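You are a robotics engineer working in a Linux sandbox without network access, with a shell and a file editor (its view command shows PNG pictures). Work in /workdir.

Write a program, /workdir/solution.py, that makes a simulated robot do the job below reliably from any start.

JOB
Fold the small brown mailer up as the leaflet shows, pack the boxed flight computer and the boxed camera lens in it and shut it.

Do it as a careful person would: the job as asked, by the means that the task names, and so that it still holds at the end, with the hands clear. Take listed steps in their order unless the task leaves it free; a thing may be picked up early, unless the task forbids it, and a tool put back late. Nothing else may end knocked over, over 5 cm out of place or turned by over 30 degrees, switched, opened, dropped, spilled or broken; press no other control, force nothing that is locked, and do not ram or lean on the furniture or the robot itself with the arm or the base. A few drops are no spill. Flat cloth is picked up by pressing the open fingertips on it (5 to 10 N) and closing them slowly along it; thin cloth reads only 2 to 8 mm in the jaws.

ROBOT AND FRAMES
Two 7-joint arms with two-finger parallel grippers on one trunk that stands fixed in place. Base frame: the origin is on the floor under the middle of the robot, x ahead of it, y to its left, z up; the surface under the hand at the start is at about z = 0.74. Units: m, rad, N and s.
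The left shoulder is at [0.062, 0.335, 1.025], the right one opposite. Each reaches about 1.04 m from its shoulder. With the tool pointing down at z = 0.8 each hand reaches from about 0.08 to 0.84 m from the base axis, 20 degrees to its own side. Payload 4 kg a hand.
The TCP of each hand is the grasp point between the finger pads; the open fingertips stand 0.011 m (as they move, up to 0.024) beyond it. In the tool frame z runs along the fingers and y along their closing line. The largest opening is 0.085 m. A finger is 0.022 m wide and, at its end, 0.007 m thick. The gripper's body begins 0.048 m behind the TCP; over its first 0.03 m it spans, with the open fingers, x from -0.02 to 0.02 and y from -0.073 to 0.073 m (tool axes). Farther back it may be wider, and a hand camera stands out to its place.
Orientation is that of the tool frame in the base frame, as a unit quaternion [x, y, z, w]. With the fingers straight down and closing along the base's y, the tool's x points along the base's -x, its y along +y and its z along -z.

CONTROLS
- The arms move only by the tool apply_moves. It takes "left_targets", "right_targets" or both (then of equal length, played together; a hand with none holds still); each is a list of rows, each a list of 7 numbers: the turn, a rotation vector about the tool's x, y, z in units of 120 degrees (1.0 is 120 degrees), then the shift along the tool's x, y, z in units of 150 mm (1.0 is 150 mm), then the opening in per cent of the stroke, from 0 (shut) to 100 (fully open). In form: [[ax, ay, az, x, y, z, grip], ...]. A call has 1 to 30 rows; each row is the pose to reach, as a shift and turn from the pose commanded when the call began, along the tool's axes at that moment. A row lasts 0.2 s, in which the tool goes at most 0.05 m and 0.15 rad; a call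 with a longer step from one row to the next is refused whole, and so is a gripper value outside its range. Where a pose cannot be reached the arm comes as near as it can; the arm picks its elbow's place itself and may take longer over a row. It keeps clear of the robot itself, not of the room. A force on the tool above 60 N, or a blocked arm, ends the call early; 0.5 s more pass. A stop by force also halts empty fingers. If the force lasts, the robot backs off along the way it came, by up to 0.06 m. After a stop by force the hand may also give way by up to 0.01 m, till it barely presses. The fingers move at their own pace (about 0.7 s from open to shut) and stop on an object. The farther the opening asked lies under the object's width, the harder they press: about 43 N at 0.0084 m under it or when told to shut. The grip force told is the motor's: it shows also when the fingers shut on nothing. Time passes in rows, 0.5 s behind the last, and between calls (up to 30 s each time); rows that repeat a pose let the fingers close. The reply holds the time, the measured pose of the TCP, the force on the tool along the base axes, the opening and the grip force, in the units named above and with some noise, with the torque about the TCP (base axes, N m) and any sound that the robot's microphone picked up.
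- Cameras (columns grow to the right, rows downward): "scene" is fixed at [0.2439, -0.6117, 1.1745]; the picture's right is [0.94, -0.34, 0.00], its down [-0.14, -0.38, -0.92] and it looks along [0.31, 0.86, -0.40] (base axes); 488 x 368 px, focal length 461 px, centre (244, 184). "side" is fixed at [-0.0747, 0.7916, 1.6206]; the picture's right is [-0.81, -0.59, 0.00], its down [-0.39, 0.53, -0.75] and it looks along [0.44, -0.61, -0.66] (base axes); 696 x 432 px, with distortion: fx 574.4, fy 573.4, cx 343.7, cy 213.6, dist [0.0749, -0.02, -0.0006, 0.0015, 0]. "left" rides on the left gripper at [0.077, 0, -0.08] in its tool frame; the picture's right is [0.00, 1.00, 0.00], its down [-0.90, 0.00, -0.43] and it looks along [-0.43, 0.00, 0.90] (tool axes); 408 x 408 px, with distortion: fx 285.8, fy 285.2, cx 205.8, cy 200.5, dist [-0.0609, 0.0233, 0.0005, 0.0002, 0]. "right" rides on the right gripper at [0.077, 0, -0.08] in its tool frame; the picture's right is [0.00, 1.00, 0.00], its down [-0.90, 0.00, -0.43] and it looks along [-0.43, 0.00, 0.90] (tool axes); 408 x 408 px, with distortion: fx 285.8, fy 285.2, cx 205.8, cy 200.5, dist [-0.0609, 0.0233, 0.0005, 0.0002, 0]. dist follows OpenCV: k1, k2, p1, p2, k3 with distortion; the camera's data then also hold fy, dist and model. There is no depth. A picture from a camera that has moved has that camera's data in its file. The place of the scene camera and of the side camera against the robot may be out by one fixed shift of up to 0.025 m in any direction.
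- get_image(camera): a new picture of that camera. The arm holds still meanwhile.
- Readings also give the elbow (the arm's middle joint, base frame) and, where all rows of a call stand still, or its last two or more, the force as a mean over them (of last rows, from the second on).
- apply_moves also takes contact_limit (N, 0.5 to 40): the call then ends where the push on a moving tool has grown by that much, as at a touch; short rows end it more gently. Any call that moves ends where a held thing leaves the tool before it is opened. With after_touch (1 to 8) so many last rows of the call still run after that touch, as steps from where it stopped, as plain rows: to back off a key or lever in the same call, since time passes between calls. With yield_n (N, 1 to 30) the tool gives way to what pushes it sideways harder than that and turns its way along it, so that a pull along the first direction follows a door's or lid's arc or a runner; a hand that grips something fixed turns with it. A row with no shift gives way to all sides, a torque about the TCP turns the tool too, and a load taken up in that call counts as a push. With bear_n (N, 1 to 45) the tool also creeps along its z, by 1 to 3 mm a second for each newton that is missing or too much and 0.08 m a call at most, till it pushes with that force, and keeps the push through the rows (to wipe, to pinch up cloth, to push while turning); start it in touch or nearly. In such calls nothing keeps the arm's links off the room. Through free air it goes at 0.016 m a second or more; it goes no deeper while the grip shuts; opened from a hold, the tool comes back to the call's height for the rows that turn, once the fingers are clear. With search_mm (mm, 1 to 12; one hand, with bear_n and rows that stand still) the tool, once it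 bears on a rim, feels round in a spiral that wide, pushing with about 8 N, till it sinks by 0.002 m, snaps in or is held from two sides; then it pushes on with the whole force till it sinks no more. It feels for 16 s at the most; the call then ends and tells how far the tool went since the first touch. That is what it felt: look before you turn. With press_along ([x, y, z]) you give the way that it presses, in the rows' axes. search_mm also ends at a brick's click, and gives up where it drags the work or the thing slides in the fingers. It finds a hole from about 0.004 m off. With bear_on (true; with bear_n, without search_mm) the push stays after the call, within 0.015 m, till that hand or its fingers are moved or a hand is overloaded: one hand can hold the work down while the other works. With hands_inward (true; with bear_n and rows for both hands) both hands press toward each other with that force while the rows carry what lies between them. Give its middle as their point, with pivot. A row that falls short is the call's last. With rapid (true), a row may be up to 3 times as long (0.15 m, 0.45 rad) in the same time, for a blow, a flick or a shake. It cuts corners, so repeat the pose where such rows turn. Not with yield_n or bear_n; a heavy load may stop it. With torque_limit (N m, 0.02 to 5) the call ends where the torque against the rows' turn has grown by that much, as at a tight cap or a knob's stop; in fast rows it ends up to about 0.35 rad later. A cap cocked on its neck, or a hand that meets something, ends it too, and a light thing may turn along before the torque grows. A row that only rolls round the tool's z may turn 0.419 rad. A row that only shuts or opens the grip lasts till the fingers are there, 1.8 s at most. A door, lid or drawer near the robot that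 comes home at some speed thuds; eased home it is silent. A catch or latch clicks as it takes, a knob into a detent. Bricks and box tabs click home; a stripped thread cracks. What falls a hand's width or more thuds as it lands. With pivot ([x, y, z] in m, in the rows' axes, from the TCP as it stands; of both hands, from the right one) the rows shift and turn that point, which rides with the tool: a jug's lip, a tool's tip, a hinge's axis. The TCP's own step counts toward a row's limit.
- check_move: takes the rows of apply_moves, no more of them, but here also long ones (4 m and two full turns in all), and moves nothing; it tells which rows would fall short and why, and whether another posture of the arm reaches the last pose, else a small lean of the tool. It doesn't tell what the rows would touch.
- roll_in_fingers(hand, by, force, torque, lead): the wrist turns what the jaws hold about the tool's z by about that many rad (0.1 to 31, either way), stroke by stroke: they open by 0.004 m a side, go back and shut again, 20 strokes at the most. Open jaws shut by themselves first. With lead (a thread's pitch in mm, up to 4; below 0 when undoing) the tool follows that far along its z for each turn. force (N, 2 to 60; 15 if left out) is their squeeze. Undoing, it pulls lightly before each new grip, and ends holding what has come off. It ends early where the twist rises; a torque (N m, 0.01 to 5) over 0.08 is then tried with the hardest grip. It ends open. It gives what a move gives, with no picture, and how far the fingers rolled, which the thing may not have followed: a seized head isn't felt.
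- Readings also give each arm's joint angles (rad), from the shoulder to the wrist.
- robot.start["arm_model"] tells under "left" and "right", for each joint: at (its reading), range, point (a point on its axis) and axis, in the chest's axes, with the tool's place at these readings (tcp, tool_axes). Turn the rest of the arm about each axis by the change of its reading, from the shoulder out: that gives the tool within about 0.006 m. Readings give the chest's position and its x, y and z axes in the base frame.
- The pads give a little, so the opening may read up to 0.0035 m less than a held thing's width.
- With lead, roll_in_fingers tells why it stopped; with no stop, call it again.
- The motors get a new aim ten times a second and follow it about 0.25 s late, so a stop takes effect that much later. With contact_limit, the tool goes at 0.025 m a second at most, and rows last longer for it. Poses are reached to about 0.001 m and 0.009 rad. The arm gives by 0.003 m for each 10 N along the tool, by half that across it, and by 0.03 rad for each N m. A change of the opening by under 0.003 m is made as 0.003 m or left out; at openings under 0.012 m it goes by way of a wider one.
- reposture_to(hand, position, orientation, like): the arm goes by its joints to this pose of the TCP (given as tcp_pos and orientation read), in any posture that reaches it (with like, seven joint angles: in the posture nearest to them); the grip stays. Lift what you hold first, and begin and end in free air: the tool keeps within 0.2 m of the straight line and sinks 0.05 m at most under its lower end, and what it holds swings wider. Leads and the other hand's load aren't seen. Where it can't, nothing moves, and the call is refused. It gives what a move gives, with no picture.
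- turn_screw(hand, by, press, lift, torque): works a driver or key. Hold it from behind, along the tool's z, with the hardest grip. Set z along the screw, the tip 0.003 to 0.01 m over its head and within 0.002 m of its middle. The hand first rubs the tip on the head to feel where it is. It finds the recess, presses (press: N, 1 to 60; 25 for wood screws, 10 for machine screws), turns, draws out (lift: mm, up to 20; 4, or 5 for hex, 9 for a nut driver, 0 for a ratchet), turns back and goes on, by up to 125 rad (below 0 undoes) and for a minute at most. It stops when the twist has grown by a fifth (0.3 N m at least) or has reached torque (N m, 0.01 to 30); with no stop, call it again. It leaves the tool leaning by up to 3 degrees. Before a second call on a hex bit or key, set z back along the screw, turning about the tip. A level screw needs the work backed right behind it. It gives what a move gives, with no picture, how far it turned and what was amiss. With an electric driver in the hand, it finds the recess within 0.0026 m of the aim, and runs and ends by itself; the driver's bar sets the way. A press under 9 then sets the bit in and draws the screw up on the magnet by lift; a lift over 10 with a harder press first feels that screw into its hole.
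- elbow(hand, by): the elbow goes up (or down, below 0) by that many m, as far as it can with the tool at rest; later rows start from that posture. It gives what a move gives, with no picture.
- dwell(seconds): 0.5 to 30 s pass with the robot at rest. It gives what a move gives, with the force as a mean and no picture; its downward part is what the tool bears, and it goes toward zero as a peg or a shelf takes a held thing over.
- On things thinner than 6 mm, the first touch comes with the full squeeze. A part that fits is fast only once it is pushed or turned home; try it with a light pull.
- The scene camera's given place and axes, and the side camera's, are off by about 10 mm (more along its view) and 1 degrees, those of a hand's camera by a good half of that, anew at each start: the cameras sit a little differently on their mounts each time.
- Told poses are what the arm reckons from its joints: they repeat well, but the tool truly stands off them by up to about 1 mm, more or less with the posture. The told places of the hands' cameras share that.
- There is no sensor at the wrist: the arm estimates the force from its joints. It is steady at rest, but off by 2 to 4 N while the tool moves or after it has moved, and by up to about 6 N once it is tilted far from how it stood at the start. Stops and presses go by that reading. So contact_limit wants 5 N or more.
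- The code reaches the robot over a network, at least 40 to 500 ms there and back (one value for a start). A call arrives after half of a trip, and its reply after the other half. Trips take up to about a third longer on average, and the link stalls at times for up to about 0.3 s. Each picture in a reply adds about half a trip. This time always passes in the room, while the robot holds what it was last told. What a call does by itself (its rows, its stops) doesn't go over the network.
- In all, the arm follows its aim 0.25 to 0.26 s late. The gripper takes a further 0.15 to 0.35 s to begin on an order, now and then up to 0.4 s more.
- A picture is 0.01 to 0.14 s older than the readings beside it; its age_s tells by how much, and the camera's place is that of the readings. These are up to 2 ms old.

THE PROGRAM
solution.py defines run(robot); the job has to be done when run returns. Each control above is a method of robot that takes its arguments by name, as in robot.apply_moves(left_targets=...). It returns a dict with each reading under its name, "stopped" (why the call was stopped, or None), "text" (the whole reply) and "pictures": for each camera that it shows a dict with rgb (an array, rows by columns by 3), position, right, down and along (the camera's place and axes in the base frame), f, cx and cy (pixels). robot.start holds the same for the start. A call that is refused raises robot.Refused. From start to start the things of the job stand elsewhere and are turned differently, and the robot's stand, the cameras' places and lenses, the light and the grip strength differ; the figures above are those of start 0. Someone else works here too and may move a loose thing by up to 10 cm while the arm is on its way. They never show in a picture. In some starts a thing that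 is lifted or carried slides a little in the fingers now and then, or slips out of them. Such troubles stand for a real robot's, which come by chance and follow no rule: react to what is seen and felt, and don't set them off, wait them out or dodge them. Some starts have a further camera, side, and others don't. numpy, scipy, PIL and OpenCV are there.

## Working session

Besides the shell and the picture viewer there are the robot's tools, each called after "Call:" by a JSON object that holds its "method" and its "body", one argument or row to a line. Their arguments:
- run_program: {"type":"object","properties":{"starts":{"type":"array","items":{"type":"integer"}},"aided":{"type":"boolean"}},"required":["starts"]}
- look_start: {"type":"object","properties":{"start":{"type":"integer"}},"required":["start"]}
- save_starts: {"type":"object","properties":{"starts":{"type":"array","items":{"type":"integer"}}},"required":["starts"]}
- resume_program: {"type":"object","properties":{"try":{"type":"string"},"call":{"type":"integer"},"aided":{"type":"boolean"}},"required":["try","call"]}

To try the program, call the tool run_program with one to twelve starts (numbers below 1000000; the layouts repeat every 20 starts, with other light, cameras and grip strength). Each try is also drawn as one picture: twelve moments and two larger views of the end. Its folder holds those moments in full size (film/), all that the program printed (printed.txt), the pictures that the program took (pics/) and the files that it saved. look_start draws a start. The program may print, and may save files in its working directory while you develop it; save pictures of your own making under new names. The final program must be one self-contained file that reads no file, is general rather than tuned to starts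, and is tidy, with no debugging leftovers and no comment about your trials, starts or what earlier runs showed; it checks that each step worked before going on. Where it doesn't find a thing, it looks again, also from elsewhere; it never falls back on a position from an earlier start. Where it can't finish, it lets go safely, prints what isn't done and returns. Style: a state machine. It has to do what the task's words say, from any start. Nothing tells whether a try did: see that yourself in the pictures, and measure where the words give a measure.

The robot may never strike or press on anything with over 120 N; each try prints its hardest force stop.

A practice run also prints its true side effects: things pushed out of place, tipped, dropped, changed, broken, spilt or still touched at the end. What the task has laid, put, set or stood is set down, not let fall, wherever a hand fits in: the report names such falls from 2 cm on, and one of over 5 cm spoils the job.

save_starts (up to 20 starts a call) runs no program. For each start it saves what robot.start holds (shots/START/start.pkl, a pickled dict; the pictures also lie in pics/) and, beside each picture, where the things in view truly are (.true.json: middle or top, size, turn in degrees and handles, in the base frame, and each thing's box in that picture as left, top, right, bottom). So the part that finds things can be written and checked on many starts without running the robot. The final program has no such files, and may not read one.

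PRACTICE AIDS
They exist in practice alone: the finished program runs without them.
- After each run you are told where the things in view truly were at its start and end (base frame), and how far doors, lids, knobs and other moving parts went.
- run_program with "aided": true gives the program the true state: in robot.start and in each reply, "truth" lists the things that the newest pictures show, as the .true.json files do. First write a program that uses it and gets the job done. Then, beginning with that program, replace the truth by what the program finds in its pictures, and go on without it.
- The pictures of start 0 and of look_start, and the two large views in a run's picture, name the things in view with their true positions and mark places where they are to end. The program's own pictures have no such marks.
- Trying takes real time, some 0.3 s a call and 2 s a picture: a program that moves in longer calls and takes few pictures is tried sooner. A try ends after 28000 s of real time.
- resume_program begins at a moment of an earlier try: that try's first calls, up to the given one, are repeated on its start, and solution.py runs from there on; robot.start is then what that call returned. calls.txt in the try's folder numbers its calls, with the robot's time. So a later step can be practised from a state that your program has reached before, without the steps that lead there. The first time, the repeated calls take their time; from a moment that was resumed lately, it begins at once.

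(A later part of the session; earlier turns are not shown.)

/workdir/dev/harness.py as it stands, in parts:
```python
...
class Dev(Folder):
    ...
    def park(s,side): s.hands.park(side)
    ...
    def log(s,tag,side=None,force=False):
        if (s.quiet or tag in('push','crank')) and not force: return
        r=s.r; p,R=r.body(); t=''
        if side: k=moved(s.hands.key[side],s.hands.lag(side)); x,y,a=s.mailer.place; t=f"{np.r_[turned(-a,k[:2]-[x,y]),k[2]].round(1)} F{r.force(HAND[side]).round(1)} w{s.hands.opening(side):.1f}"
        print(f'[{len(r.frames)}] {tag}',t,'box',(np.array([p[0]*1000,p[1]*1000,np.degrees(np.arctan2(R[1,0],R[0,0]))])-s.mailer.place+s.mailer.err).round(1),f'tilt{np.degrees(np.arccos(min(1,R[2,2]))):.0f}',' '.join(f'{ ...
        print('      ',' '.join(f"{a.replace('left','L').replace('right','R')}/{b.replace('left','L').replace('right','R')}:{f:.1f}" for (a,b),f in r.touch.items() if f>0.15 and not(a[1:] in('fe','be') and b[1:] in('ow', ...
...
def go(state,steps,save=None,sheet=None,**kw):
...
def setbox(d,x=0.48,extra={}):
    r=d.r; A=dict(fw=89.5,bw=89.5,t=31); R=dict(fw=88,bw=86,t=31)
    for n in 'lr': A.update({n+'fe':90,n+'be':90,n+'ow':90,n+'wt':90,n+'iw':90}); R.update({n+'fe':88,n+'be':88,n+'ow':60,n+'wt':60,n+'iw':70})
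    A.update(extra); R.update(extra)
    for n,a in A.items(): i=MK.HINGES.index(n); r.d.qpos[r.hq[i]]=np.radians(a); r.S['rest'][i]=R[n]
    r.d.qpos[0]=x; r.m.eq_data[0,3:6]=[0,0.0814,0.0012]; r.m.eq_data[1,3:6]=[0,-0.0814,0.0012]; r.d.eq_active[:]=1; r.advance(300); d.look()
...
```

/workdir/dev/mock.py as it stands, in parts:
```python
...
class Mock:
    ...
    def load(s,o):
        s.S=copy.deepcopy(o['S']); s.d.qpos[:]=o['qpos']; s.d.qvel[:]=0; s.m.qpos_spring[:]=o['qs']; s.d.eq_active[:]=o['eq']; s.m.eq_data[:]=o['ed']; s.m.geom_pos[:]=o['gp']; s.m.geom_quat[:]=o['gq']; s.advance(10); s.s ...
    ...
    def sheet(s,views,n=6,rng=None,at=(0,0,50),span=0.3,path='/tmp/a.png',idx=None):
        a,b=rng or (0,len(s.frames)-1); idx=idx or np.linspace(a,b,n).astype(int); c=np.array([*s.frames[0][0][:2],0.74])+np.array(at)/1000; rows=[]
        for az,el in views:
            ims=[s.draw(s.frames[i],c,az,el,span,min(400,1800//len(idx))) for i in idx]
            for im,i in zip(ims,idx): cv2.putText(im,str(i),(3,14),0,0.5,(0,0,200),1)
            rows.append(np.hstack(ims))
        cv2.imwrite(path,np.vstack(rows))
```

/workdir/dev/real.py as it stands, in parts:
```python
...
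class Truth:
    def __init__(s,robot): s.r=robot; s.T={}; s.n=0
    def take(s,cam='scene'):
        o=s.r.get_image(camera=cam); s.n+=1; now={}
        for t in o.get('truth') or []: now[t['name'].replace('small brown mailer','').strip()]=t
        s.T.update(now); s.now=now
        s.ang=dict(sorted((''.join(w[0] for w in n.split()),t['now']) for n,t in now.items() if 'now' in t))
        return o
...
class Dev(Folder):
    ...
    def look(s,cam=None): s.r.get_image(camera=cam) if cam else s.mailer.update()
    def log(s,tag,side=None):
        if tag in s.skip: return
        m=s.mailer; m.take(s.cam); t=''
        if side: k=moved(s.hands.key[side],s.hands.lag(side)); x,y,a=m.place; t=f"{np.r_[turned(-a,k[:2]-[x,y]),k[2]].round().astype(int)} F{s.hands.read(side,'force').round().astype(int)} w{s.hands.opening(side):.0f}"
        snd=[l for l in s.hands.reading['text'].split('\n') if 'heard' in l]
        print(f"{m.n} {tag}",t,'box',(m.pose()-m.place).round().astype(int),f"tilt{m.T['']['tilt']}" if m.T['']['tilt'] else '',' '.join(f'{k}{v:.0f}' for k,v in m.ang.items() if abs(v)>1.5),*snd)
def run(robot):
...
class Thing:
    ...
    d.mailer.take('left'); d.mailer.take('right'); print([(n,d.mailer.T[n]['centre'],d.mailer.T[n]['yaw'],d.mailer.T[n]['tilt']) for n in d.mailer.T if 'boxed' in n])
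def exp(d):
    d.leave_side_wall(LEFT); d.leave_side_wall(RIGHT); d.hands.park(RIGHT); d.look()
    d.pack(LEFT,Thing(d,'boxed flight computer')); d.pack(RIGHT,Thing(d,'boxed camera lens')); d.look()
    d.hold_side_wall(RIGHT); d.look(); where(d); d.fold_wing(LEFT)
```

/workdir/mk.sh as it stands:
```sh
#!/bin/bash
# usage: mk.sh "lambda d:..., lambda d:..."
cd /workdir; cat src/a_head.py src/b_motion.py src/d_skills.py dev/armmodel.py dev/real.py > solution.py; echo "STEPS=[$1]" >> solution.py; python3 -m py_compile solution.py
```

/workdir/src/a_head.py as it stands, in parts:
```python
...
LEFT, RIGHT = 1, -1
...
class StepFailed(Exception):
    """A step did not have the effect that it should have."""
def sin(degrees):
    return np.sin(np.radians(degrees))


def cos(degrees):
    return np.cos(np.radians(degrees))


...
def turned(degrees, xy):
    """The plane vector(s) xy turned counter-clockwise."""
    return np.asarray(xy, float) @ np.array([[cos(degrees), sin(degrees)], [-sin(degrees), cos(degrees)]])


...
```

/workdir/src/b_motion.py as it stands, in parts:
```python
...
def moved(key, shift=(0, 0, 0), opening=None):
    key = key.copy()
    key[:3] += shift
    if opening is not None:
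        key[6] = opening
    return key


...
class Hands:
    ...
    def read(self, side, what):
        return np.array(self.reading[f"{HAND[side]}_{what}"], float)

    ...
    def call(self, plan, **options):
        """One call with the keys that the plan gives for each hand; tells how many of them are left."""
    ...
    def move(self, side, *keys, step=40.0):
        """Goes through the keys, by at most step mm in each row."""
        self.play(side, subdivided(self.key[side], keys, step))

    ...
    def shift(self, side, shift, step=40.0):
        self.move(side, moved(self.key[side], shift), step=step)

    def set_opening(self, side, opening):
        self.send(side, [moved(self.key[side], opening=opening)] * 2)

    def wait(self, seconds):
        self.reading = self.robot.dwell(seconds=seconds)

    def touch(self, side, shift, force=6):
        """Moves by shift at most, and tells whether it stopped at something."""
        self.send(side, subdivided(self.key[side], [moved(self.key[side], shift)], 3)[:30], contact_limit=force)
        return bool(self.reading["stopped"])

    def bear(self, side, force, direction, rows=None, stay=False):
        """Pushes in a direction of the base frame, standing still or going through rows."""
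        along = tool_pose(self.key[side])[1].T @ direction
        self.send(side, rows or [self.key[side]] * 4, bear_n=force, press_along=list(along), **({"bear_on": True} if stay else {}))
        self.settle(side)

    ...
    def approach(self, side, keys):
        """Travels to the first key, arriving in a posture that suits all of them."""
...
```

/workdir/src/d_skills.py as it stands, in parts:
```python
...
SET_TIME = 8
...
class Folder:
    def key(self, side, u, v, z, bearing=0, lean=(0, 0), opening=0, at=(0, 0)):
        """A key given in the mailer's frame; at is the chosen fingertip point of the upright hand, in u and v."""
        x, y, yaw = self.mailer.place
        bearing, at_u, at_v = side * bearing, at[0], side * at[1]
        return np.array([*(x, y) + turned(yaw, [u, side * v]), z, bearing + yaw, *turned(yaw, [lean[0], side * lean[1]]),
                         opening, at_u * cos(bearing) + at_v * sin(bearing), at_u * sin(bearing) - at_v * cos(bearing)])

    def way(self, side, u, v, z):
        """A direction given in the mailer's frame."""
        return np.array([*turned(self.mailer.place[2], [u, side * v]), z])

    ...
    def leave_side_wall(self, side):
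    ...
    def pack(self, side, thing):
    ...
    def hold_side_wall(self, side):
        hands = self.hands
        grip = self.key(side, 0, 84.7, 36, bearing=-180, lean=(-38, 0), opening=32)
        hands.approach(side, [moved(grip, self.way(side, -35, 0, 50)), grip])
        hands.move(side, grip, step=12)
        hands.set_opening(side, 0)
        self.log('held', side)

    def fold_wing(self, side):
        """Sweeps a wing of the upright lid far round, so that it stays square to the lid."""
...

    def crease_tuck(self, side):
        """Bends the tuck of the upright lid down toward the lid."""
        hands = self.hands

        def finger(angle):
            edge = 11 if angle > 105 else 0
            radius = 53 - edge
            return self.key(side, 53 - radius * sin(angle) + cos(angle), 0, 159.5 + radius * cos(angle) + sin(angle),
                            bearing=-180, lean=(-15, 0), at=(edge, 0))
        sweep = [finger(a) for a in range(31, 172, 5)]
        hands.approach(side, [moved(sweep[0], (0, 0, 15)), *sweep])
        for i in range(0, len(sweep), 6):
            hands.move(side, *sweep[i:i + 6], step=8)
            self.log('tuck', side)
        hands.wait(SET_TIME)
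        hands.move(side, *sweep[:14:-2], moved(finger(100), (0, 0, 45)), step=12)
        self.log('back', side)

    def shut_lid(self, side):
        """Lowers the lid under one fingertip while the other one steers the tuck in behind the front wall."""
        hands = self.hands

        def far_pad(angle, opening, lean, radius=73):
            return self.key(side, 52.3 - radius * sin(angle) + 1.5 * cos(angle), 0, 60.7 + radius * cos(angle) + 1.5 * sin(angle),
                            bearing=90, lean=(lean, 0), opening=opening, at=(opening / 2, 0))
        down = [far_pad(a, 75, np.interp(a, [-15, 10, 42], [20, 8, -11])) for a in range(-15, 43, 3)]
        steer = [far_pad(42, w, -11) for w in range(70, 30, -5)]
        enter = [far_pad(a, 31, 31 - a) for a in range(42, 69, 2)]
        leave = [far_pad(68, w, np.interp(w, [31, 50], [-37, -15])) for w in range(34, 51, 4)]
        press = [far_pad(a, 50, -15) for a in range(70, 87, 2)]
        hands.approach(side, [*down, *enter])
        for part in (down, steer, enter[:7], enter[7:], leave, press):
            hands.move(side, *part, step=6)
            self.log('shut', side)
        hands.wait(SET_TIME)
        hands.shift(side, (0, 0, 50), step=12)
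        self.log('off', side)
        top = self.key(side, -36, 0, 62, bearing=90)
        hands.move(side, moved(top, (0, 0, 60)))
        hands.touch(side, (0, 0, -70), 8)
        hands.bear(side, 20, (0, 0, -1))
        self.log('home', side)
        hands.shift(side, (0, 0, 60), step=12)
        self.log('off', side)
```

```bash
cd /workdir; python3 - <<'E'
s=open('src/d_skills.py').read()
s=s[:s.index("    def shut_lid")]
s+='''    def shut_lid(self, side):
        """One fingertip takes the lid down by its edge while the other hand steers the tuck in behind the front wall."""
        hands = self.hands

        def edge(angle):
            return np.array([52.3 - 99.5 * sin(angle), 60.7 + 99.5 * cos(angle)])

        def presser(angle):
            u, z = edge(angle)
            return self.key(side, u, 32, z + 1.5 + offset, bearing=-180, lean=(0, 22), at=(0, 6.5))

        def steerer(angle, bend):
            u, z = edge(angle) + turned(angle + bend, (1.5, 31))
            return self.key(-side, u, 8, z, bearing=-180, lean=(-28, 28), at=(11, 0))
        offset = 0
        hands.approach(side, [moved(presser(0), (0, 0, 12)), presser(45), presser(90)])
        if not hands.touch(side, (0, 0, -22), 5):
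            raise StepFailed("the lid's edge was not felt")
        self.log('edge', side)
        offset = np.clip(hands.key[side][2] - presser(0)[2], -3, 2)
        for part in (range(2, 21, 2), range(22, 45, 2)):
            hands.move(side, *map(presser, part))
            self.log('lower', side)
        steer = [steerer(44, bend) for bend in range(86, 117, 3)]
        hands.approach(-side, [moved(steer[0], self.way(-side, -20, 10, 20)), *steer, steerer(62, 116)])
        hands.move(-side, *steer, step=6)
        self.log('steer', -side)
        angles = np.linspace(45, 62.5, 14)
        hands.call({side: [presser(a) for a in angles], -side: [steerer(a, 116) for a in angles]})
        self.log('enter', -side)
        hands.shift(-side, self.way(-side, -20, 5, 12), step=5)
        self.log('left', -side)
        hands.move(side, *map(presser, range(64, 89, 2)))
        self.log('down', side)
        hands.bear(side, 20, (0, 0, -1))
        self.log('home', side)
        hands.wait(SET_TIME)
        hands.shift(side, (0, 0, 60), step=12)
        self.log('off', side)
        hands.park(side)
        hands.park(-side)
'''
open('src/d_skills.py','w').write(s)
E
cat > /tmp/t1.py <<'E'
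exec(open('/workdir/dev/harness.py').read())
d=go('creased',[lambda d:setbox(d,extra=dict(llw=95,rlw=95,t=95)),lambda d:d.shut_lid(RIGHT)],mu_pad=0.9)
d.r.sheet([(90,5),(-160,30)],n=7,at=(0,0,90),span=0.3,rng=(30,len(d.r.frames)-30))
E
time python3 /tmp/t1.py 2>&1 | cut -c1-260
```

```text
[14] edge [ 52.3 -32.1 161.7] F[0.  0.  0.6] w-0.0 box [ 0. -0. -0.] tilt0 fw89 bw89 t95 llw95 rlw95 [ True  True]
       R.padn/t:5.3
[26] lower [ 18.1 -31.9 157.2] F[-0.6  0.3  5.9] w-0.2 box [-2.3  0.3 -0.5] tilt0 fw89 bw90 l17 t95 llw95 rlw95 [ True  True]
       R.padn/t:6.0
[40] lower [-17.3 -32.1 134.7] F[-1.6 -0.3  4.1] w-0.1 box [ 1.3 -0.1  0.3] tilt0 fw89 bw90 l43 t95 llw95 rlw95 [ True  True]
       R.padn/t:8.9 l/R.padn:4.0
   left approach 1.83 56.51
   reposture left [-0.45  0.02  0.18  2.21  2.28 -0.99  1.15]
[74] steer [-29.1   8.  104.3] F[-1.  -0.   2.1] w-0.1 box [10.9 -1.1 -1.1] tilt0 fw89 bw90 l45 t102 llw95 rlw95 [ True  True]
       l/R.padn:3.8 R.padn/t:0.4 L.padp/t:2.5
[90] enter [-40.3   8.2  78.3] F[-7.1  0.7  9.2] w-0.3 box [11.3 -1.4 -1.3] tilt0 fw86 bw90 l60 t97 llw95 rlw95 [ True  True]
       L.padp/t:10.2 l/R.padn:13.2 fw/t:20.5
[97] left [-58.3  13.   87.7] F[0. 0. 0.] w0.0 box [11.3 -1.4 -1.3] tilt0 fw84 bw90 l61 t91 llw95 rlw95 [ True  True]
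       fw/t:7.8 bw/lwt:1.3 bw/rwt:1.3 l/R.padn:10.1 L.padp/t:1.0
[112] down [-46.5 -32.4  75.5] F[ 2.1 -1.5 35.2] w-0.9 box [12.1 -1.5 -1.1] tilt0 fw90 bw90 l81 t39 llw95 rlw95 [ True  True]
       bw/lwt:8.2 bw/rwt:8.2 R.padn/t:35.2 fw/t:9.3 fw/lwt:2.3 fw/rwt:2.3 l/R.padn:3.8 blue/rlw:60.2
[118] home [-46.6 -32.2  76.5] F[ 1.8 -0.6 20. ] w-0.5 box [12.1 -1.5 -1.1] tilt0 fw90 bw90 l81 t38 llw95 rlw95 [ True  True]
       R.padn/t:25.2 blue/rlw:47.7 bw/lwt:1.3 bw/rwt:1.3
[125] off [-47.1 -32.  130.8] F[0. 0. 0.] w0.0 box [ 9.7 -2.1 -1.7] tilt0 fw90 bw90 l72 t39 llw95 rlw95 [ True  True]
       R.padn/t:0.8 L.padp/t:0.9 bw/lwt:1.1 bw/rwt:1.1
[152] end  box [ 9.7 -2.1 -1.7] tilt0 fw90 bw90 l45 t36 llw95 rlw95 [ True  True]
       bw/lwt:1.2 bw/rwt:1.2 L.padp/t:0.9
worst {'left': (np.float64(2.0), array([ 0.27,  0.6 , -0.56,  2.43,  2.74,  0.57, -0.21])), 'right': (np.float64(0.48), array([-1.18,  0.85, -1.67,  1.72,  0.51,  1.35,  2.61]))} time 39
10s real
real	0m11.489s
user	0m11.518s
sys	0m0.084s
```

```bash
cd /workdir; python3 - <<'E'
s=open('src/d_skills.py').read()
s=s[:s.index("    def shut_lid")]
s+='''    def shut_lid(self, side):
        """Squeezes the tuck flat against the lid, then lowers the lid between the fingertips, which steer the tuck in."""
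        hands = self.hands

        def far_pad(angle, opening, lean, radius=68, out=1.5):
            u, z = (52.5, 60.7) + turned(angle, (out, radius))
            return self.key(side, u, 0, z, bearing=90, lean=(lean, 0), opening=opening, at=(opening / 2, 0))
        squeeze = [far_pad(0, 33 * sin(bend) + 6, 0, 101 + 33 * cos(bend), 4) for bend in range(90, 181, 6)]
        lower = [far_pad(a, 0, -a, out=0) for a in range(0, 46, 3)]
        wedge = [far_pad(45, w, np.interp(w, [6, 36], [-45, -15])) for w in range(6, 37, 3)]
        enter = [far_pad(a, 36, np.interp(a, [45, 67], [-15, -30])) for a in range(45, 68, 2)]
        leave = [far_pad(67, w, np.interp(w, [36, 52], [-30, -12])) for w in range(40, 53, 4)]
        press = [far_pad(a, 52, np.interp(a, [67, 87], [-12, 10])) for a in range(69, 88, 2)]
        hands.approach(side, [moved(squeeze[0], (0, 0, 20)), *squeeze, *lower, *enter, *press])
        for part in (squeeze[:6], squeeze[6:]):
            hands.move(side, *part, step=2)
            self.log('squeeze', side)
        hands.move(side, lower[0])
        hands.set_opening(side, 0)
        self.log('pinched', side)
        hands.move(side, *lower)
        hands.wait(SET_TIME)
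        self.log('lowered', side)
        for part in (wedge, enter[:6], enter[6:], leave, press):
            hands.move(side, *part, step=6)
            self.log('shut', side)
        hands.move(side, *[far_pad(87, w, 10) for w in range(48, -1, -6)])
        self.log('closed', side)
        hands.bear(side, 20, (0, 0, -1))
        self.log('home', side)
        hands.wait(SET_TIME)
        hands.shift(side, (0, 0, 60), step=12)
        self.log('off', side)
        hands.park(side)
'''
open('src/d_skills.py','w').write(s)
E
cat > /tmp/t1.py <<'E'
exec(open('/workdir/dev/harness.py').read())
def items(d):
    for n,y in(('blue',-0.035),('red',0.04)): a=d.r.m.joint(n).qposadr[0]; d.r.d.qpos[a:a+7]=[0.484,y,0.752,1,0,0,0]
d=go('creased',[items,lambda d:setbox(d,extra=dict(llw=95,rlw=95,t=92)),lambda d:d.shut_lid(RIGHT)],mu_pad=0.9)
d.r.sheet([(90,5),(-160,30)],n=7,at=(0,0,90),span=0.3,rng=(20,len(d.r.frames)-20))
E
time python3 /tmp/t1.py 2>&1 | cut -c1-260
```

```text
   right approach 0.49 25.99
   reposture right [-0.97  0.77 -1.77  1.77 -2.39 -1.56  0.69]
[47] squeeze [ 56.2   0.  146.5] F[-0.9 -0.   4.3] w34.6 box [0. 0. 0.] tilt0 fw89 bw88 l2 t115 llw95 rlw95 [ True  True]
       R.padp/t:5.8 l/R.padn:0.4
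[66] squeeze [ 56.1   0.  130.2] F[-1.3  0.   5.1] w6.9 box [-0.5  0.   0. ] tilt0 fw89 bw87 l2 t173 llw95 rlw95 [ True  True]
       l/R.padn:6.4 R.padp/t:8.6
[73] pinched [ 52.6   0.  130. ] F[0.3 0.  4.4] w3.0 box [-1.  0.  0.] tilt0 fw89 bw88 l2 t180 llw95 rlw95 [ True  True]
       l/R.padp:10.7 l/R.padn:17.0 R.padp/t:20.8 R.padn/t:7.1
[91] lowered [  4.2   0.  109.6] F[-0.8  0.   2.8] w3.0 box [1.3 0.  0. ] tilt0 fw89 bw90 l45 t180 llw95 rlw95 [ True  True]
       l/R.padp:11.6 l/R.padn:19.0 R.padp/t:19.8 R.padn/t:9.9
[104] shut [  5.7  -0.  110.5] F[ 0.7 -0.   2.4] w36.5 box [ 5.3 -0.   0. ] tilt0 fw89 bw90 l47 t110 llw95 rlw95 [ True  True]
       l/R.padn:11.8 R.padp/t:8.5 bw/lwt:2.6 bw/rwt:2.6
[112] shut [ -2.1  -0.  101.6] F[ 0.8 -0.   2.3] w36.5 box [ 5. -0.  0.] tilt0 fw89 bw90 l56 t108 llw95 rlw95 [ True  True]
       bw/lwt:1.9 bw/rwt:1.9 l/R.padn:5.4 R.padp/t:2.3
[120] shut [-9.3 -0.  89.3] F[ 0.8 -0.   2.3] w36.3 box [ 4.7 -0.  -0. ] tilt0 fw89 bw90 l67 t106 llw95 rlw95 [ True  True]
       bw/lwt:3.4 bw/rwt:3.4 l/R.padn:4.8 R.padp/t:1.6
[126] shut [-9.2 -0.  89.3] F[ 1.  -0.   2.3] w52.1 box [ 2.1 -0.  -0. ] tilt0 fw89 bw90 l67 t103 llw95 rlw95 [ True  True]
       bw/lwt:1.9 bw/rwt:1.9 l/R.padn:3.4
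[138] shut [-15.2  -0.   66.6] F[ 0.5 -0.   2.9] w52.0 box [ 2.1 -0.  -0. ] tilt0 fw89 bw90 l87 t103 llw95 rlw95 [ True  True]
       bw/lwt:2.1 bw/rwt:2.1 l/R.padn:4.1
[149] closed [-15.7   0.   66.6] F[-1.2  0.   2.9] w-0.1 box [ 2.7  0.  -0. ] tilt0 fw89 bw90 l87 t103 llw95 rlw95 [ True  True]
       l/R.padn:4.2 bw/lwt:1.2 bw/rwt:1.2
[155] home [-15.7   0.   59.2] F[-1.2  0.  19.9] w-0.3 box [ 2.7  0.  -0. ] tilt0 fw89 bw90 l93 t103 llw95 rlw95 [ True  True]
       bw/lwt:1.8 bw/rwt:1.8 l/R.padn:20.0 base/t:10.8
[162] off [-15.3   0.  113.5] F[0. 0. 0.] w-0.0 box [-2.6 -0.  -0. ] tilt0 fw89 bw90 l56 t103 llw95 rlw95 [ True  True]
       l/R.padn:1.5 l/R.padp:1.1 fw/t:1.4
[176] end  box [-2.6 -0.  -0. ] tilt0 fw89 bw90 l52 t103 llw95 rlw95 [ True  True]
       
worst {'left': (np.float64(0.06), array([ 0.11, -0.03,  0.01,  1.87,  0.  ,  1.3 , -0.1 ])), 'right': (np.float64(0.6), array([-0.79,  0.82, -1.56,  1.56, -2.45, -1.7 ,  0.79]))} time 52
16s real
real	0m17.748s
user	0m17.755s
sys	0m0.107s
```

```bash
cd /workdir; python3 - <<'E'
s=open('src/d_skills.py').read()
s=s.replace("np.interp(w, [6, 36], [-45, -15])) for w in range(6, 37, 3)","np.interp(w, [6, 30], [-45, -17])) for w in range(6, 31, 3)").replace("far_pad(a, 36, np.interp(a, [45, 67], [-15, -30]))","far_pad(a, 30, np.interp(a, [45, 67], [-17, -36]))").replace("np.interp(w, [36, 52], [-30, -12])) for w in range(40, 53, 4)","np.interp(w, [30, 52], [-36, -12])) for w in range(36, 53, 4)")
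open('src/d_skills.py','w').write(s)
s=open('dev/real.py').read()
s=s.replace("for k,v in m.ang.items() if abs(v)>1.5)","for k,v in m.ang.items() if abs(v)>1.5 and not(s.boxed and k[1:] in('fe','be','ow','wt','iw')))").replace("    cam='scene'\n","    cam='scene'\n    boxed=False\n")
s=s[:s.index("def exp(d)")]
s+='''def exp(d):
    d.boxed=True; log=d.log; d.log=lambda *a:0
    d.leave_side_wall(LEFT); d.leave_side_wall(RIGHT); d.hands.park(RIGHT); d.look()
    d.pack(LEFT,Thing(d,'boxed flight computer')); d.pack(RIGHT,Thing(d,'boxed camera lens')); d.look()
    d.hold_side_wall(RIGHT); d.look(); d.fold_wing(LEFT); d.leave_side_wall(RIGHT); d.hold_side_wall(LEFT); d.look(); d.fold_wing(RIGHT)
    d.log=log; d.look(); d.crease_tuck(RIGHT); d.leave_side_wall(LEFT); d.hands.park(LEFT); d.look(); d.shut_lid(RIGHT)
'''
open('dev/real.py','w').write(s)
E
./mk.sh "exp"
```

```text
(no output)
```

Call:
{"method": "resume_program", "body": {
  "try": "037_start6",
  "call": 245,
  "aided": true
}}

```text
start 6: the program ran to its end; ended at 975 s after 120 calls; force stops 0; side effects: none; picture: runs/039_start6/film.png
truly, at the start (base frame, m): small brown mailer middle [0.428, 0.009, 0.741], turned -82.0 degrees; boxed flight computer middle [0.388, 0.304, 0.748], turned -28.0 degrees; small brown mailer inside top [0.432, 0.01, 0.743], turned -82.0 degrees; boxed camera lens middle [0.397, -0.291, 0.748], turned 134.0 degrees; small brown mailer right inner wall middle [0.453, -0.172, 0.741], turned to -0.0 degrees (shut 90.0, open 0.0); small brown mailer right wall top middle [0.448, -0.14, 0.741], turned to -0.0 degrees (shut 90.0, open 0.0); small brown mailer right back ear middle [0.521, -0.086, 0.741], turned to 0.0 degrees (shut 90.0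, open 0.0); small brown mailer right outer wall middle [0.444, -0.108, 0.741], turned to -0.0 degrees (shut 90.0, open 0.0); small brown mailer right lid wing middle [0.6, -0.067, 0.741], turned to 0.0 degrees (shut 90.0, open 0.0); small brown mailer right front ear middle [0.364, -0.108, 0.741], turned to -0.0 degrees (shut 90.0, open 0.0); small brown mailer back wall middle [0.508, 0.02, 0.741], turned to -0.0 degrees (shut 90.0, open 0.0); small brown mailer left inner wall middle [0.404, 0.191, 0.741], turned to -0.0 degrees (shut 90.0, open 0.0); small brown mailer left wall top middle [0.408, 0.159, 0.741], turned to -0.0 degrees (shut 90.0, open 0.0); small brown mailer lid middle [0.587, 0.031, 0.741], turned to -0.0 degrees (shut 90.0, open 0.0); small brown mailer left outer wall middle [0.412, 0.126, 0.741], turned to -0.0 degrees (shut 90.0, open 0.0); small brown mailer left back ear middle [0.493, 0.127, 0.741], turned to 0.0 degrees (shut 90.0, open 0.0)
truly, at the end (base frame, m): small brown mailer middle [0.471, 0.001, 0.741], turned -90.0 degrees; boxed flight computer middle [0.475, -0.036, 0.751], turned 1.0 degrees; boxed camera lens middle [0.475, 0.043, 0.751], turned -179.0 degrees; small brown mailer right wall top middle [0.471, -0.084, 0.8], turned to 90.9 degrees (shut 90.0, open 0.0); small brown mailer left wall top middle [0.471, 0.086, 0.8], turned to 91.4 degrees (shut 90.0, open 0.0); small brown mailer right lid wing middle [0.467, -0.075, 0.802], turned to 93.8 degrees (shut 90.0, open 0.0); small brown mailer left lid wing middle [0.466, 0.076, 0.802], turned to 94.7 degrees (shut 90.0, open 0.0); small brown mailer right outer wall middle [0.471, -0.088, 0.771], turned to 89.5 degrees (shut 90.0, open 0.0); small brown mailer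 left outer wall middle [0.471, 0.089, 0.771], turned to 89.5 degrees (shut 90.0, open 0.0); small brown mailer left front ear middle [0.441, 0.086, 0.77], turned to 89.4 degrees (shut 90.0, open 0.0); small brown mailer right inner wall middle [0.471, -0.081, 0.772], turned to 88.4 degrees (shut 90.0, open 0.0); small brown mailer left inner wall middle [0.471, 0.082, 0.772], turned to 87.9 degrees (shut 90.0, open 0.0); small brown mailer lid middle [0.476, 0.001, 0.821], turned to 64.4 degrees (shut 90.0, open 0.0); small brown mailer tuck flap middle [0.426, 0.001, 0.816], turned to 105.2 degrees (shut 90.0, open 0.0); small brown mailer front wall middle [0.419, 0.001, 0.771], turned to 89.5 degrees (shut 90.0, open 0.0); small brown mailer back wall middle [0.522, 0.001, 0.771], turned to 91.2 degrees (shut 90.0, open 0.0)
truly, parts that move: small brown mailer right inner wall turns from 90 (shut) to 0 (open) degrees: -0 at the start, -0 to 88.4 on the way, 88.4 at the end; small brown mailer right wall top turns from 90 (shut) to 0 (open) degrees: -0 at the start, -0 to 94.8 on the way, 90.9 at the end; small brown mailer right back ear turns from 90 (shut) to 0 (open) degrees: 0 at the start, 0 to 0 on the way, 0 at the end; small brown mailer right outer wall turns from 90 (shut) to 0 (open) degrees: -0 at the start, -0 to 90.4 on the way, 89.5 at the end; small brown mailer right lid wing turns from 90 (shut) to 0 (open) degrees: 0 at the start, 0 to 158.1 on the way, 93.8 at the end; small brown mailer right front ear turns from 90 (shut) to 0 (open) degrees: -0 at the start, -0 to 90 on the way, 89.4 at the end; small brown mailer back wall turns from 90 (shut) to 0 (open) degrees: -0 at the start, -0 to 91.3 on the way, 91.2 at the end; small brown mailer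 left inner wall turns from 90 (shut) to 0 (open) degrees: -0 at the start, -0 to 87.9 on the way, 87.9 at the end
   left approach 1.98 43.25
   right approach 0.86 13.4
   right approach 1.37 0.63
   left approach 0.23 1.14
   left approach 1.39 95.18
   right approach 0.23 1.03
   right approach 0.42 20.59
7 tuck [  9   0 191] F[ 1 -1  5] w0 box [-1  0  0]  bw90 fw90 llw95 rlw94 tf56
8 tuck [  0   0 165] F[-1 -2  3] w0 box [-1  0  0]  bw89 fw90 llw95 rlw94 tf87
9 tuck [ 14   0 142] F[-2  0  4] w0 box [0 0 0]  bw89 fw90 llw95 rlw94 tf116
10 tuck [ 29   0 126] F[-2  0  3] w0 box [0 0 0]  bw89 fw90 l-3 llw95 rlw94 tf142
11 tuck [ 45   0 119] F[-2  2  3] w0 box [0 0 0]  bw88 fw90 l-6 llw95 rlw94 tf159
12 back [  1   0 196] F[0 0 0] w0 box [-1  0  0]  bw89 fw90 llw95 rlw94 tf96
13 up [-51  86 113] F[ 0 -2  1] w26 box [-1  0  0]  bw89 fw90 llw95 rlw94 tf96
   right approach 0.49 26.56
   right left the tool 1 20
15 squeeze [ 56   0 146] F[0 0 4] w34 box [0 0 0]  bw90 fw90 l4 llw95 rlw94 tf117
16 squeeze [ 56   0 130] F[-2 -2  3] w7 box [1 0 0]  bw90 fw90 llw95 rlw94 tf172
17 pinched [ 53   0 130] F[-2 -2  4] w7 box [1 0 0]  bw90 fw90 llw95 rlw94 tf172
18 lowered [  5   0 109] F[2 0 2] w7 box [ 3  0 -1]  bw91 fw90 l42 llw95 rlw94 tf172
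19 shut [  6   0 110] F[ 2 -1  3] w29 box [0 0 0]  bw91 fw90 l42 llw95 rlw94 tf129
20 shut [ -3   0 102] F[ 1 -1  5] w30 box [-3  0  0]  bw91 fw90 l50 llw95 rlw94 tf129
21 shut [-10   0  90] F[-1 -1  4] w30 box [-2  0  0]  bw91 fw90 l62 llw95 rlw94 tf129
22 shut [-9  0 90] F[ 1 -2  4] w52 box [-5  0  0]  bw91 fw90 l61 llw95 rlw94 tf106
23 shut [-16   0  66] F[-1  1  5] w52 box [-6  0  0]  bw91 fw90 l84 llw95 rlw94 tf103
24 closed [-16   0  66] F[-1 -2  3] w0 box [-13   0   1]  bw91 fw90 l84 llw95 rlw94 tf103
25 home [-16   0  58] F[-2 -4 16] w0 box [-13   0   1]  bw91 fw90 l92 llw95 rlw94 tf103
26 off [-15   0 109] F[-2  0  1] w0 box [-13   0   0]  bw91 fw90 l64 llw95 rlw94 tf105
28 end  box [0 0 0]  fw90 l64 llw95 rlw94 tf105
[471.   1.  -0.] clock 973.8
```

View /workdir/runs/039_start6/film.png

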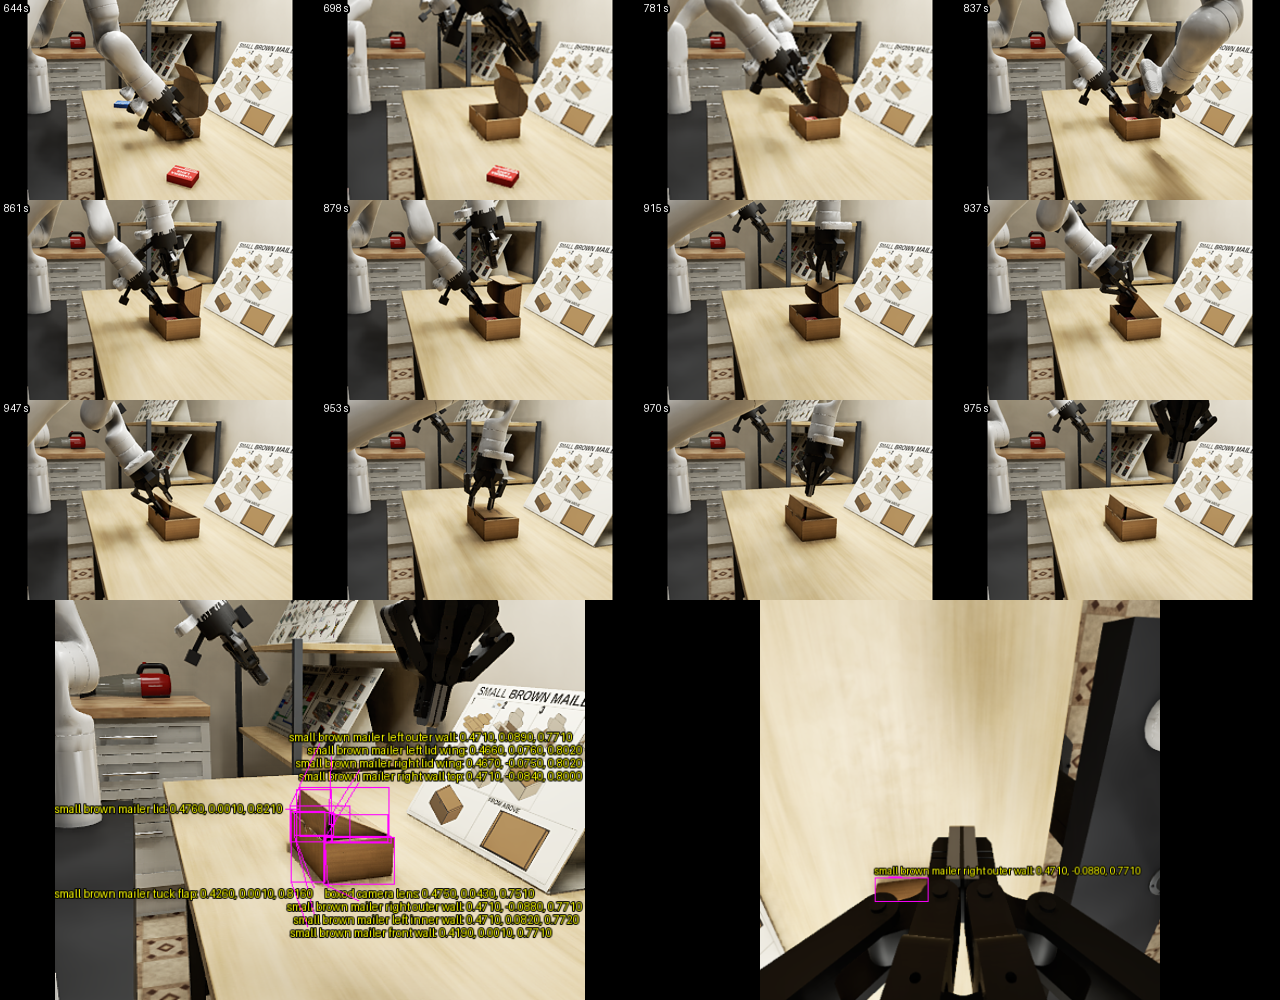

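```bash
cd /workdir; ls -l --time-style=full-iso runs/039_start6/pics/*.png | awk '{print $7,$9}' | sed -n '1,3p;$p'; ls -ld --time-style=full-iso runs/039_start6/* | awk '{print $7,$9}'; sed -n '246,400p' runs/039_start6/calls.txt | awk '{printf "%s:%s:%s ", $1,$2,substr($4,1,3)}'; python3 - <<'E'
import json
t=json.load(open('/workdir/shots/0/pics/000_side.true.json'))
for x in (t if isinstance(t,list) else t['things']):
    if 'tuck' in x['name'] or x['name'].endswith('lid') or 'left inner' in x['name']: print(x)
E
```

```text
00:00:00.000000000 runs/039_start6/pics/299_scene.png
00:00:00.000000000 runs/039_start6/pics/307_scene.png
00:00:00.000000000 runs/039_start6/pics/331_scene.png
00:00:00.000000000 runs/039_start6/pics/420_scene.png
00:00:00.000000000 runs/039_start6/calls.txt
14:17:28.671520299 runs/039_start6/film
00:00:00.000000000 runs/039_start6/film.png
14:16:40.866239811 runs/039_start6/pics
14:16:40.907518285 runs/039_start6/printed.txt
13:58:56.539234475 runs/039_start6/solution.py
246:646.0:get 247:648.0:app 248:649.1:app 249:651.3:app 250:653.0:app 251:654.2:app 252:656.3:app 253:660.8:app 254:661.2:get 255:665.3:app 256:672.8:rep 257:675.2:app 258:677.2:app 259:679.1:app 260:681.0:app 261:688.1:app 262:690.5:app 263:692.4:app 264:694.5:app 265:698.0:app 266:699.4:app 267:706.0:rep 268:708.4:app 269:710.3:app 270:712.1:app 271:714.1:app 272:720.9:app 273:723.2:app 274:724.5:app 275:726.4:app 276:730.0:app 277:730.4:get 278:735.1:app 279:738.1:app 280:739.8:app 281:740.3:get 282:742.0:app 283:751.1:rep 284:754.0:app 285:757.6:app 286:759.8:app 287:762.0:app 288:764.2:app 289:773.2:dwe 290:776.1:app 291:778.0:app 292:779.2:app 293:781.3:app 294:784.5:app 295:791.3:rep 296:795.0:app 297:797.1:app 298:799.1:app 299:799.6:get 300:803.4:app 301:812.0:rep 302:814.9:app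 303:818.4:app 304:820.5:app 305:822.7:app 306:824.8:app 307:833.8:dwe 308:836.8:app 309:837.2:get 310:840.7:app 311:849.7:rep 312:852.8:app 313:855.2:app 314:855.6:get 315:857.9:app 316:858.4:get 317:860.7:app 318:861.2:get 319:863.5:app 320:863.9:get 321:866.0:app 322:866.4:get 323:875.6:dwe 324:878.9:app 325:879.3:get 326:881.5:app 327:882.7:app 328:885.0:app 329:885.4:get 330:889.0:app 331:889.5:get 332:893.1:app 333:905.4:rep 334:908.5:app 335:913.6:app 336:914.8:app 337:915.2:get 338:919.7:app 339:920.1:get 340:921.4:app 341:922.7:app 342:923.1:get 343:927.4:app 344:936.4:dwe 345:936.8:get 346:940.4:app 347:940.9:get 348:943.8:app 349:944.2:get 350:946.5:app 351:946.9:get 352:949.0:app 353:949.4:get 354:952.6:app 355:953.0:get 356:955.9:app 357:956.3:get 358:958.2:app 359:958.7:get 360:967.8:dwe 361:969.7:app 362:970.2:get 363:973.8:app 364:974.2:get 365:974.8:get {'name': 'small brown mailer left inner wall', 'centre': [0.415, 0.303, 0.741], 'handles': [[0.411, 0.324, 0.741]], 'moves': 'turns', 'axis': [0.98, 0.2, 0.0], 'pivot': [0.421, 0.275, 0.741], 'now': -0.0, 'shut_open': [90.0, 0.0], 'box': [252, 297, 312, 337]}
```

```bash
cd /workdir; python3 - <<'E'
s=open('src/d_skills.py').read()
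s=s[:s.index("    def crease_tuck")]
s+='''    def crease_tuck(self, side):
        """Bends the tuck of the upright lid forward, with the fingertip on its edge."""
        hands = self.hands

        def finger(angle):
            edge = 11 if angle > 105 else 0
            u, z = (53, 159.5) + turned(angle, (1, 53 - edge))
            return self.key(side, u, 0, z, bearing=-180, lean=(-15, 0), at=(edge, 0))
        sweep = [finger(a) for a in range(31, 122, 5)]
        hands.approach(side, [moved(sweep[0], (0, 0, 15)), *sweep])
        hands.move(side, *sweep, step=8)
        self.log('tuck', side)
        hands.move(side, *sweep[:2:-2], moved(finger(45), (0, 0, 25)), step=12)
        self.log('back', side)

    def shut_lid(self, side):
        """Takes lid and tuck between the fingertips like a wedge and swings them down until the tuck is in."""
        hands = self.hands
        hinge, edge = np.array([52.5, 60.7]), np.array([0.0, 99.5])

        def near_pad(bend, opening, angle=0):
            u, z = hinge + turned(angle, edge + turned(bend, (1.5, 31)))
            return self.key(side, u, 0, z, bearing=90, lean=(18 - angle, 0), opening=opening, at=(-opening / 2, 0))

        def far_pad(angle, opening, lean):
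            u, z = hinge + turned(angle, (1.5, 76))
            return self.key(side, u, 0, z, bearing=90, lean=(lean, 0), opening=opening, at=(opening / 2, 0))
        bend = [near_pad(b, 39) for b in range(45, 121, 5)]
        swing = [near_pad(120, 31, a) for a in range(0, 65, 2)]
        leave = [far_pad(np.interp(w, [31, 46], [64, 68]), w, np.interp(w, [31, 46], [-46, -22])) for w in range(34, 47, 3)]
        press = [far_pad(a, 46, np.interp(a, [68, 88], [-22, 10])) for a in range(70, 89, 2)]
        hands.approach(side, [moved(bend[0], (0, 0, 15)), *bend, *swing, *press])
        hands.move(side, *bend, step=3)
        self.log('bent', side)
        hands.move(side, near_pad(120, 35), swing[0], swing[0])
        self.log('wedge', side)
        for part in (swing[:12], swing[12:24], swing[24:], leave, press):
            hands.move(side, *part, step=6)
            self.log('shut', side)
        hands.wait(SET_TIME)
        hands.shift(side, (0, 0, 50), step=12)
        self.log('off', side)
        hands.move(side, self.key(side, -38, 0, 115, bearing=90))
        hands.touch(side, (0, 0, -60), 8)
        self.log('touch', side)
        hands.bear(side, 15, (0, 0, -1))
        self.log('home', side)
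        hands.wait(20)
        hands.shift(side, (0, 0, 60), step=12)
        self.log('off', side)
        hands.wait(10)
        hands.park(side)
'''
open('src/d_skills.py','w').write(s)
s=open('dev/real.py').read()
s=s[:s.index("def exp(d)")]
s+='''def exp(d):
    d.boxed=True; d.look(); d.crease_tuck(RIGHT); d.leave_side_wall(LEFT); d.hands.park(LEFT); d.look(); d.shut_lid(RIGHT); print('clicks',d.hands.clicks)
'''
open('dev/real.py','w').write(s)
E
sed -i 's/t=92/t=60/' /tmp/t1.py; python3 /tmp/t1.py 2>&1 | cut -c1-200; ./mk.sh exp
```

```text
   right approach 1.81 11.51
   reposture right [-0.51  0.63 -0.92  1.37 -2.77 -1.67  1.17]
[46] bent [ 24.6  -0.  147.8] F[-1.2 -0.   6.2] w39.2 box [ 0. -0.  0.] tilt0 fw89 bw87 l3 t115 llw95 rlw95 [ True  True]
       R.padp/t:8.0
[51] wedge [ 25.   -0.  146.7] F[ 0.2 -0.   2.4] w32.0 box [ 0. -0. -0.] tilt0 fw89 bw88 l2 t117 llw95 rlw95 [ True  True]
       R.padp/t:6.1 l/R.padn:6.9
[65] shut [ -5.4  -0.  130.4] F[-1.1 -0.   3.2] w31.6 box [ 0. -0. -0.] tilt0 fw89 bw90 l22 t118 llw95 rlw95 [ True  True]
       l/R.padn:6.4 R.padp/t:6.2
[79] shut [-28.3   0.  100.7] F[-1.   0.   2.1] w31.7 box [1. 0. 0.] tilt0 fw89 bw90 l46 t118 llw95 rlw95 [ True  True]
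       l/R.padn:4.6 R.padp/t:5.8
[90] shut [-36.5   0.   73.7] F[-0.8  0.   1.4] w31.7 box [1.4 0.  0. ] tilt0 fw89 bw90 l64 t117 llw95 rlw95 [ True  True]
       l/R.padn:4.7 R.padp/t:5.8
[97] shut [-16.6   0.   93.6] F[0. 0. 0.] w46.4 box [ 1.9  0.  -0. ] tilt0 fw83 bw88 l67 t96 llw95 rlw95 [ True  True]
       fw/t:19.7 l/R.padn:15.4 R.padp/t:4.4
[109] shut [-23.5   0.   65.6] F[-0.2  0.   2.8] w46.0 box [ 1.2  0.  -0. ] tilt0 fw84 bw88 l90 t88 llw95 rlw95 [ True  True]
       fw/t:5.9 l/R.padn:6.4
[116] off [-23.4  -0.  114.9] F[0. 0. 0.] w46.0 box [ 1.2  0.  -0. ] tilt0 fw85 bw88 l90 t88 llw95 rlw95 [ True  True]
       fw/t:2.7
[140] touch [-38.1   0.   58.9] F[-0.   0.   0.8] w-0.0 box [ 1.3  0.  -0. ] tilt0 fw85 bw88 l94 t85 llw95 rlw95 [ True  True]
       fw/t:4.5 l/R.padp:2.3 l/R.padn:8.0 base/t:4.6
[146] home [-38.1   0.   58.5] F[-0.2  0.  15. ] w-0.0 box [ 1.3  0.  -0. ] tilt0 fw86 bw88 l94 t85 llw95 rlw95 [ True  True]
       base/t:12.3 fw/t:4.1 l/R.padp:3.1 l/R.padn:11.9
[153] off [-38.1  -0.  114.2] F[0. 0. 0.] w0.0 box [ 1.3  0.  -0. ] tilt0 fw86 bw88 l94 t85 llw95 rlw95 [ True  True]
       base/t:0.3 fw/t:2.5
[167] end  box [ 1.3  0.  -0. ] tilt0 fw86 bw88 l94 t85 llw95 rlw95 [ True  True]
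       fw/t:2.5
worst {'left': (np.float64(0.06), array([ 0.11, -0.03,  0.01,  1.87,  0.  ,  1.3 , -0.1 ])), 'right': (np.float64(1.81), array([ 0.36,  1.05, -0.78,  0.53, -2.7 , -1.92,  0.8 ]))} time 72
20s real
```

Call:
{"method": "resume_program", "body": {
  "try": "039_start6",
  "call": 308,
  "aided": true
}}

```text
start 6: the program ran to its end; ended at 979 s after 47 calls; force stops 0; side effects: none; picture: runs/040_start6/film.png
truly, at the start (base frame, m): small brown mailer middle [0.428, 0.009, 0.741], turned -82.0 degrees; boxed flight computer middle [0.388, 0.304, 0.748], turned -28.0 degrees; small brown mailer inside top [0.432, 0.01, 0.743], turned -82.0 degrees; boxed camera lens middle [0.397, -0.291, 0.748], turned 134.0 degrees; small brown mailer right inner wall middle [0.453, -0.172, 0.741], turned to -0.0 degrees (shut 90.0, open 0.0); small brown mailer right wall top middle [0.448, -0.14, 0.741], turned to -0.0 degrees (shut 90.0, open 0.0); small brown mailer right back ear middle [0.521, -0.086, 0.741], turned to 0.0 degrees (shut 90.0, open 0.0); small brown mailer right outer wall middle [0.444, -0.108, 0.741], turned to -0.0 degrees (shut 90.0, open 0.0); small brown mailer right lid wing middle [0.6, -0.067, 0.741], turned to 0.0 degrees (shut 90.0, open 0.0); small brown mailer right front ear middle [0.364, -0.108, 0.741], turned to -0.0 degrees (shut 90.0, open 0.0); small brown mailer back wall middle [0.508, 0.02, 0.741], turned to -0.0 degrees (shut 90.0, open 0.0); small brown mailer left inner wall middle [0.404, 0.191, 0.741], turned to -0.0 degrees (shut 90.0, open 0.0); small brown mailer left wall top middle [0.408, 0.159, 0.741], turned to -0.0 degrees (shut 90.0, open 0.0); small brown mailer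 lid middle [0.587, 0.031, 0.741], turned to -0.0 degrees (shut 90.0, open 0.0); small brown mailer left outer wall middle [0.412, 0.126, 0.741], turned to -0.0 degrees (shut 90.0, open 0.0); small brown mailer left back ear middle [0.493, 0.127, 0.741], turned to 0.0 degrees (shut 90.0, open 0.0)
truly, at the end (base frame, m): small brown mailer middle [0.485, 0.002, 0.741], turned -90.0 degrees; boxed flight computer middle [0.488, -0.035, 0.751], turned 0.0 degrees; small brown mailer right wall top middle [0.484, -0.084, 0.8], turned to 91.1 degrees (shut 90.0, open 0.0); small brown mailer left wall top middle [0.485, 0.087, 0.8], turned to 91.3 degrees (shut 90.0, open 0.0); small brown mailer right outer wall middle [0.484, -0.087, 0.771], turned to 89.5 degrees (shut 90.0, open 0.0); small brown mailer left front ear middle [0.456, 0.087, 0.77], turned to 89.4 degrees (shut 90.0, open 0.0); small brown mailer left outer wall middle [0.485, 0.09, 0.771], turned to 89.5 degrees (shut 90.0, open 0.0); small brown mailer right inner wall middle [0.484, -0.08, 0.772], turned to 88.2 degrees (shut 90.0, open 0.0); small brown mailer right lid wing middle [0.486, -0.074, 0.777], turned to 93.5 degrees (shut 90.0, open 0.0); small brown mailer left inner wall middle [0.485, 0.083, 0.772], turned to 88.0 degrees (shut 90.0, open 0.0); small brown mailer left lid wing middle [0.486, 0.077, 0.777], turned to 94.4 degrees (shut 90.0, open 0.0); small brown mailer lid middle [0.485, 0.002, 0.798], turned to 91.5 degrees (shut 90.0, open 0.0); small brown mailer front wall middle [0.433, 0.002, 0.771], turned to 89.2 degrees (shut 90.0, open 0.0); small brown mailer tuck flap middle [0.436, 0.002, 0.77], turned to 88.1 degrees (shut 90.0, open 0.0); small brown mailer back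 wall middle [0.536, 0.001, 0.771], turned to 91.2 degrees (shut 90.0, open 0.0)
truly, parts that move: small brown mailer right inner wall turns from 90 (shut) to 0 (open) degrees: -0 at the start, -0 to 88.2 on the way, 88.2 at the end; small brown mailer right wall top turns from 90 (shut) to 0 (open) degrees: -0 at the start, -0 to 94.8 on the way, 91.1 at the end; small brown mailer right back ear turns from 90 (shut) to 0 (open) degrees: 0 at the start, 0 to 0 on the way, 0 at the end; small brown mailer right outer wall turns from 90 (shut) to 0 (open) degrees: -0 at the start, -0 to 90.4 on the way, 89.5 at the end; small brown mailer right lid wing turns from 90 (shut) to 0 (open) degrees: 0 at the start, 0 to 158.4 on the way, 93.5 at the end; small brown mailer right front ear turns from 90 (shut) to 0 (open) degrees: -0 at the start, -0 to 90 on the way, 89.4 at the end; small brown mailer back wall turns from 90 (shut) to 0 (open) degrees: -0 at the start, -0 to 91.3 on the way, 91.2 at the end; small brown mailer left inner wall turns from 90 (shut) to 0 (open) degrees: -0 at the start, -0 to 88 on the way, 88 at the end
   right approach 0.43 20.77
3 tuck [ 16   0 140] F[-1  0  4] w0 box [0 0 0]  bw89 fw90 l-2 llw94 rlw94 tf120
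4 back [ 16   0 223] F[ 1 -2  0] w0 box [0 0 0]  bw89 fw90 llw94 rlw94 tf64
5 up [-51  86 113] F[ 0 -2  0] w26 box [0 0 0]  bw89 fw90 llw94 rlw94 tf64
   right approach 1.98 11.8
7 bent [ 25   0 148] F[ 0 -2  5] w39 box [0 0 0] tilt1 bw89 fw90 llw94 rlw94 tf112
8 wedge [ 25   0 147] F[0 1 4] w32 box [0 0 0]  bw89 fw90 llw94 rlw94 tf114
9 shut [ -5   0 130] F[ 2 -2  4] w32 box [1 0 0]  bw91 fw90 l20 llw94 rlw94 tf115
10 shut [-28   0 101] F[0 0 4] w32 box [1 0 0]  bw91 fw90 l44 llw94 rlw94 tf116
11 shut [-36   0  73] F[ 1 -2  3] w32 box [4 0 0]  bw91 fw90 l62 llw94 rlw94 tf113
12 shut [-17   1  92] F[ 0 -3  3] w46 box [2 0 0]  bw91 fw89 l65 llw94 rlw94 tf105
13 shut [-24   1  66] F[0 0 5] w46 box [0 0 0]  bw91 fw89 l86 llw94 rlw94 tf94
14 off [-23   0 115] F[ 0 -1  0] w46 box [0 0 0]  bw91 fw89 l86 llw94 rlw94 tf93
15 touch [-38   0  58] F[-1  0  7] w0 box [0 0 0]  bw91 fw89 l92 llw94 rlw94 tf88
16 home [-38   0  57] F[-3 -2 16] w0 box [0 0 0]  bw91 fw89 l92 llw94 rlw94 tf88
17 off [-38  -1 110] F[1 1 2] w0 box [1 1 0]  bw91 fw89 l92 llw94 rlw94 tf88
clicks 0
19 end  box [0 0 0]  bw91 fw89 l92 llw94 rlw94 tf88
[485.    2.   -0.3] clock 977.0
```

```bash
cd /workdir; ls -ld --time-style=full-iso runs/040_start6/{solution.py,printed.txt,film} | awk '{print $7,$9}'
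```

```text
14:35:04.747564843 runs/040_start6/film
14:34:26.211563217 runs/040_start6/printed.txt
14:20:24.451899901 runs/040_start6/solution.py
```

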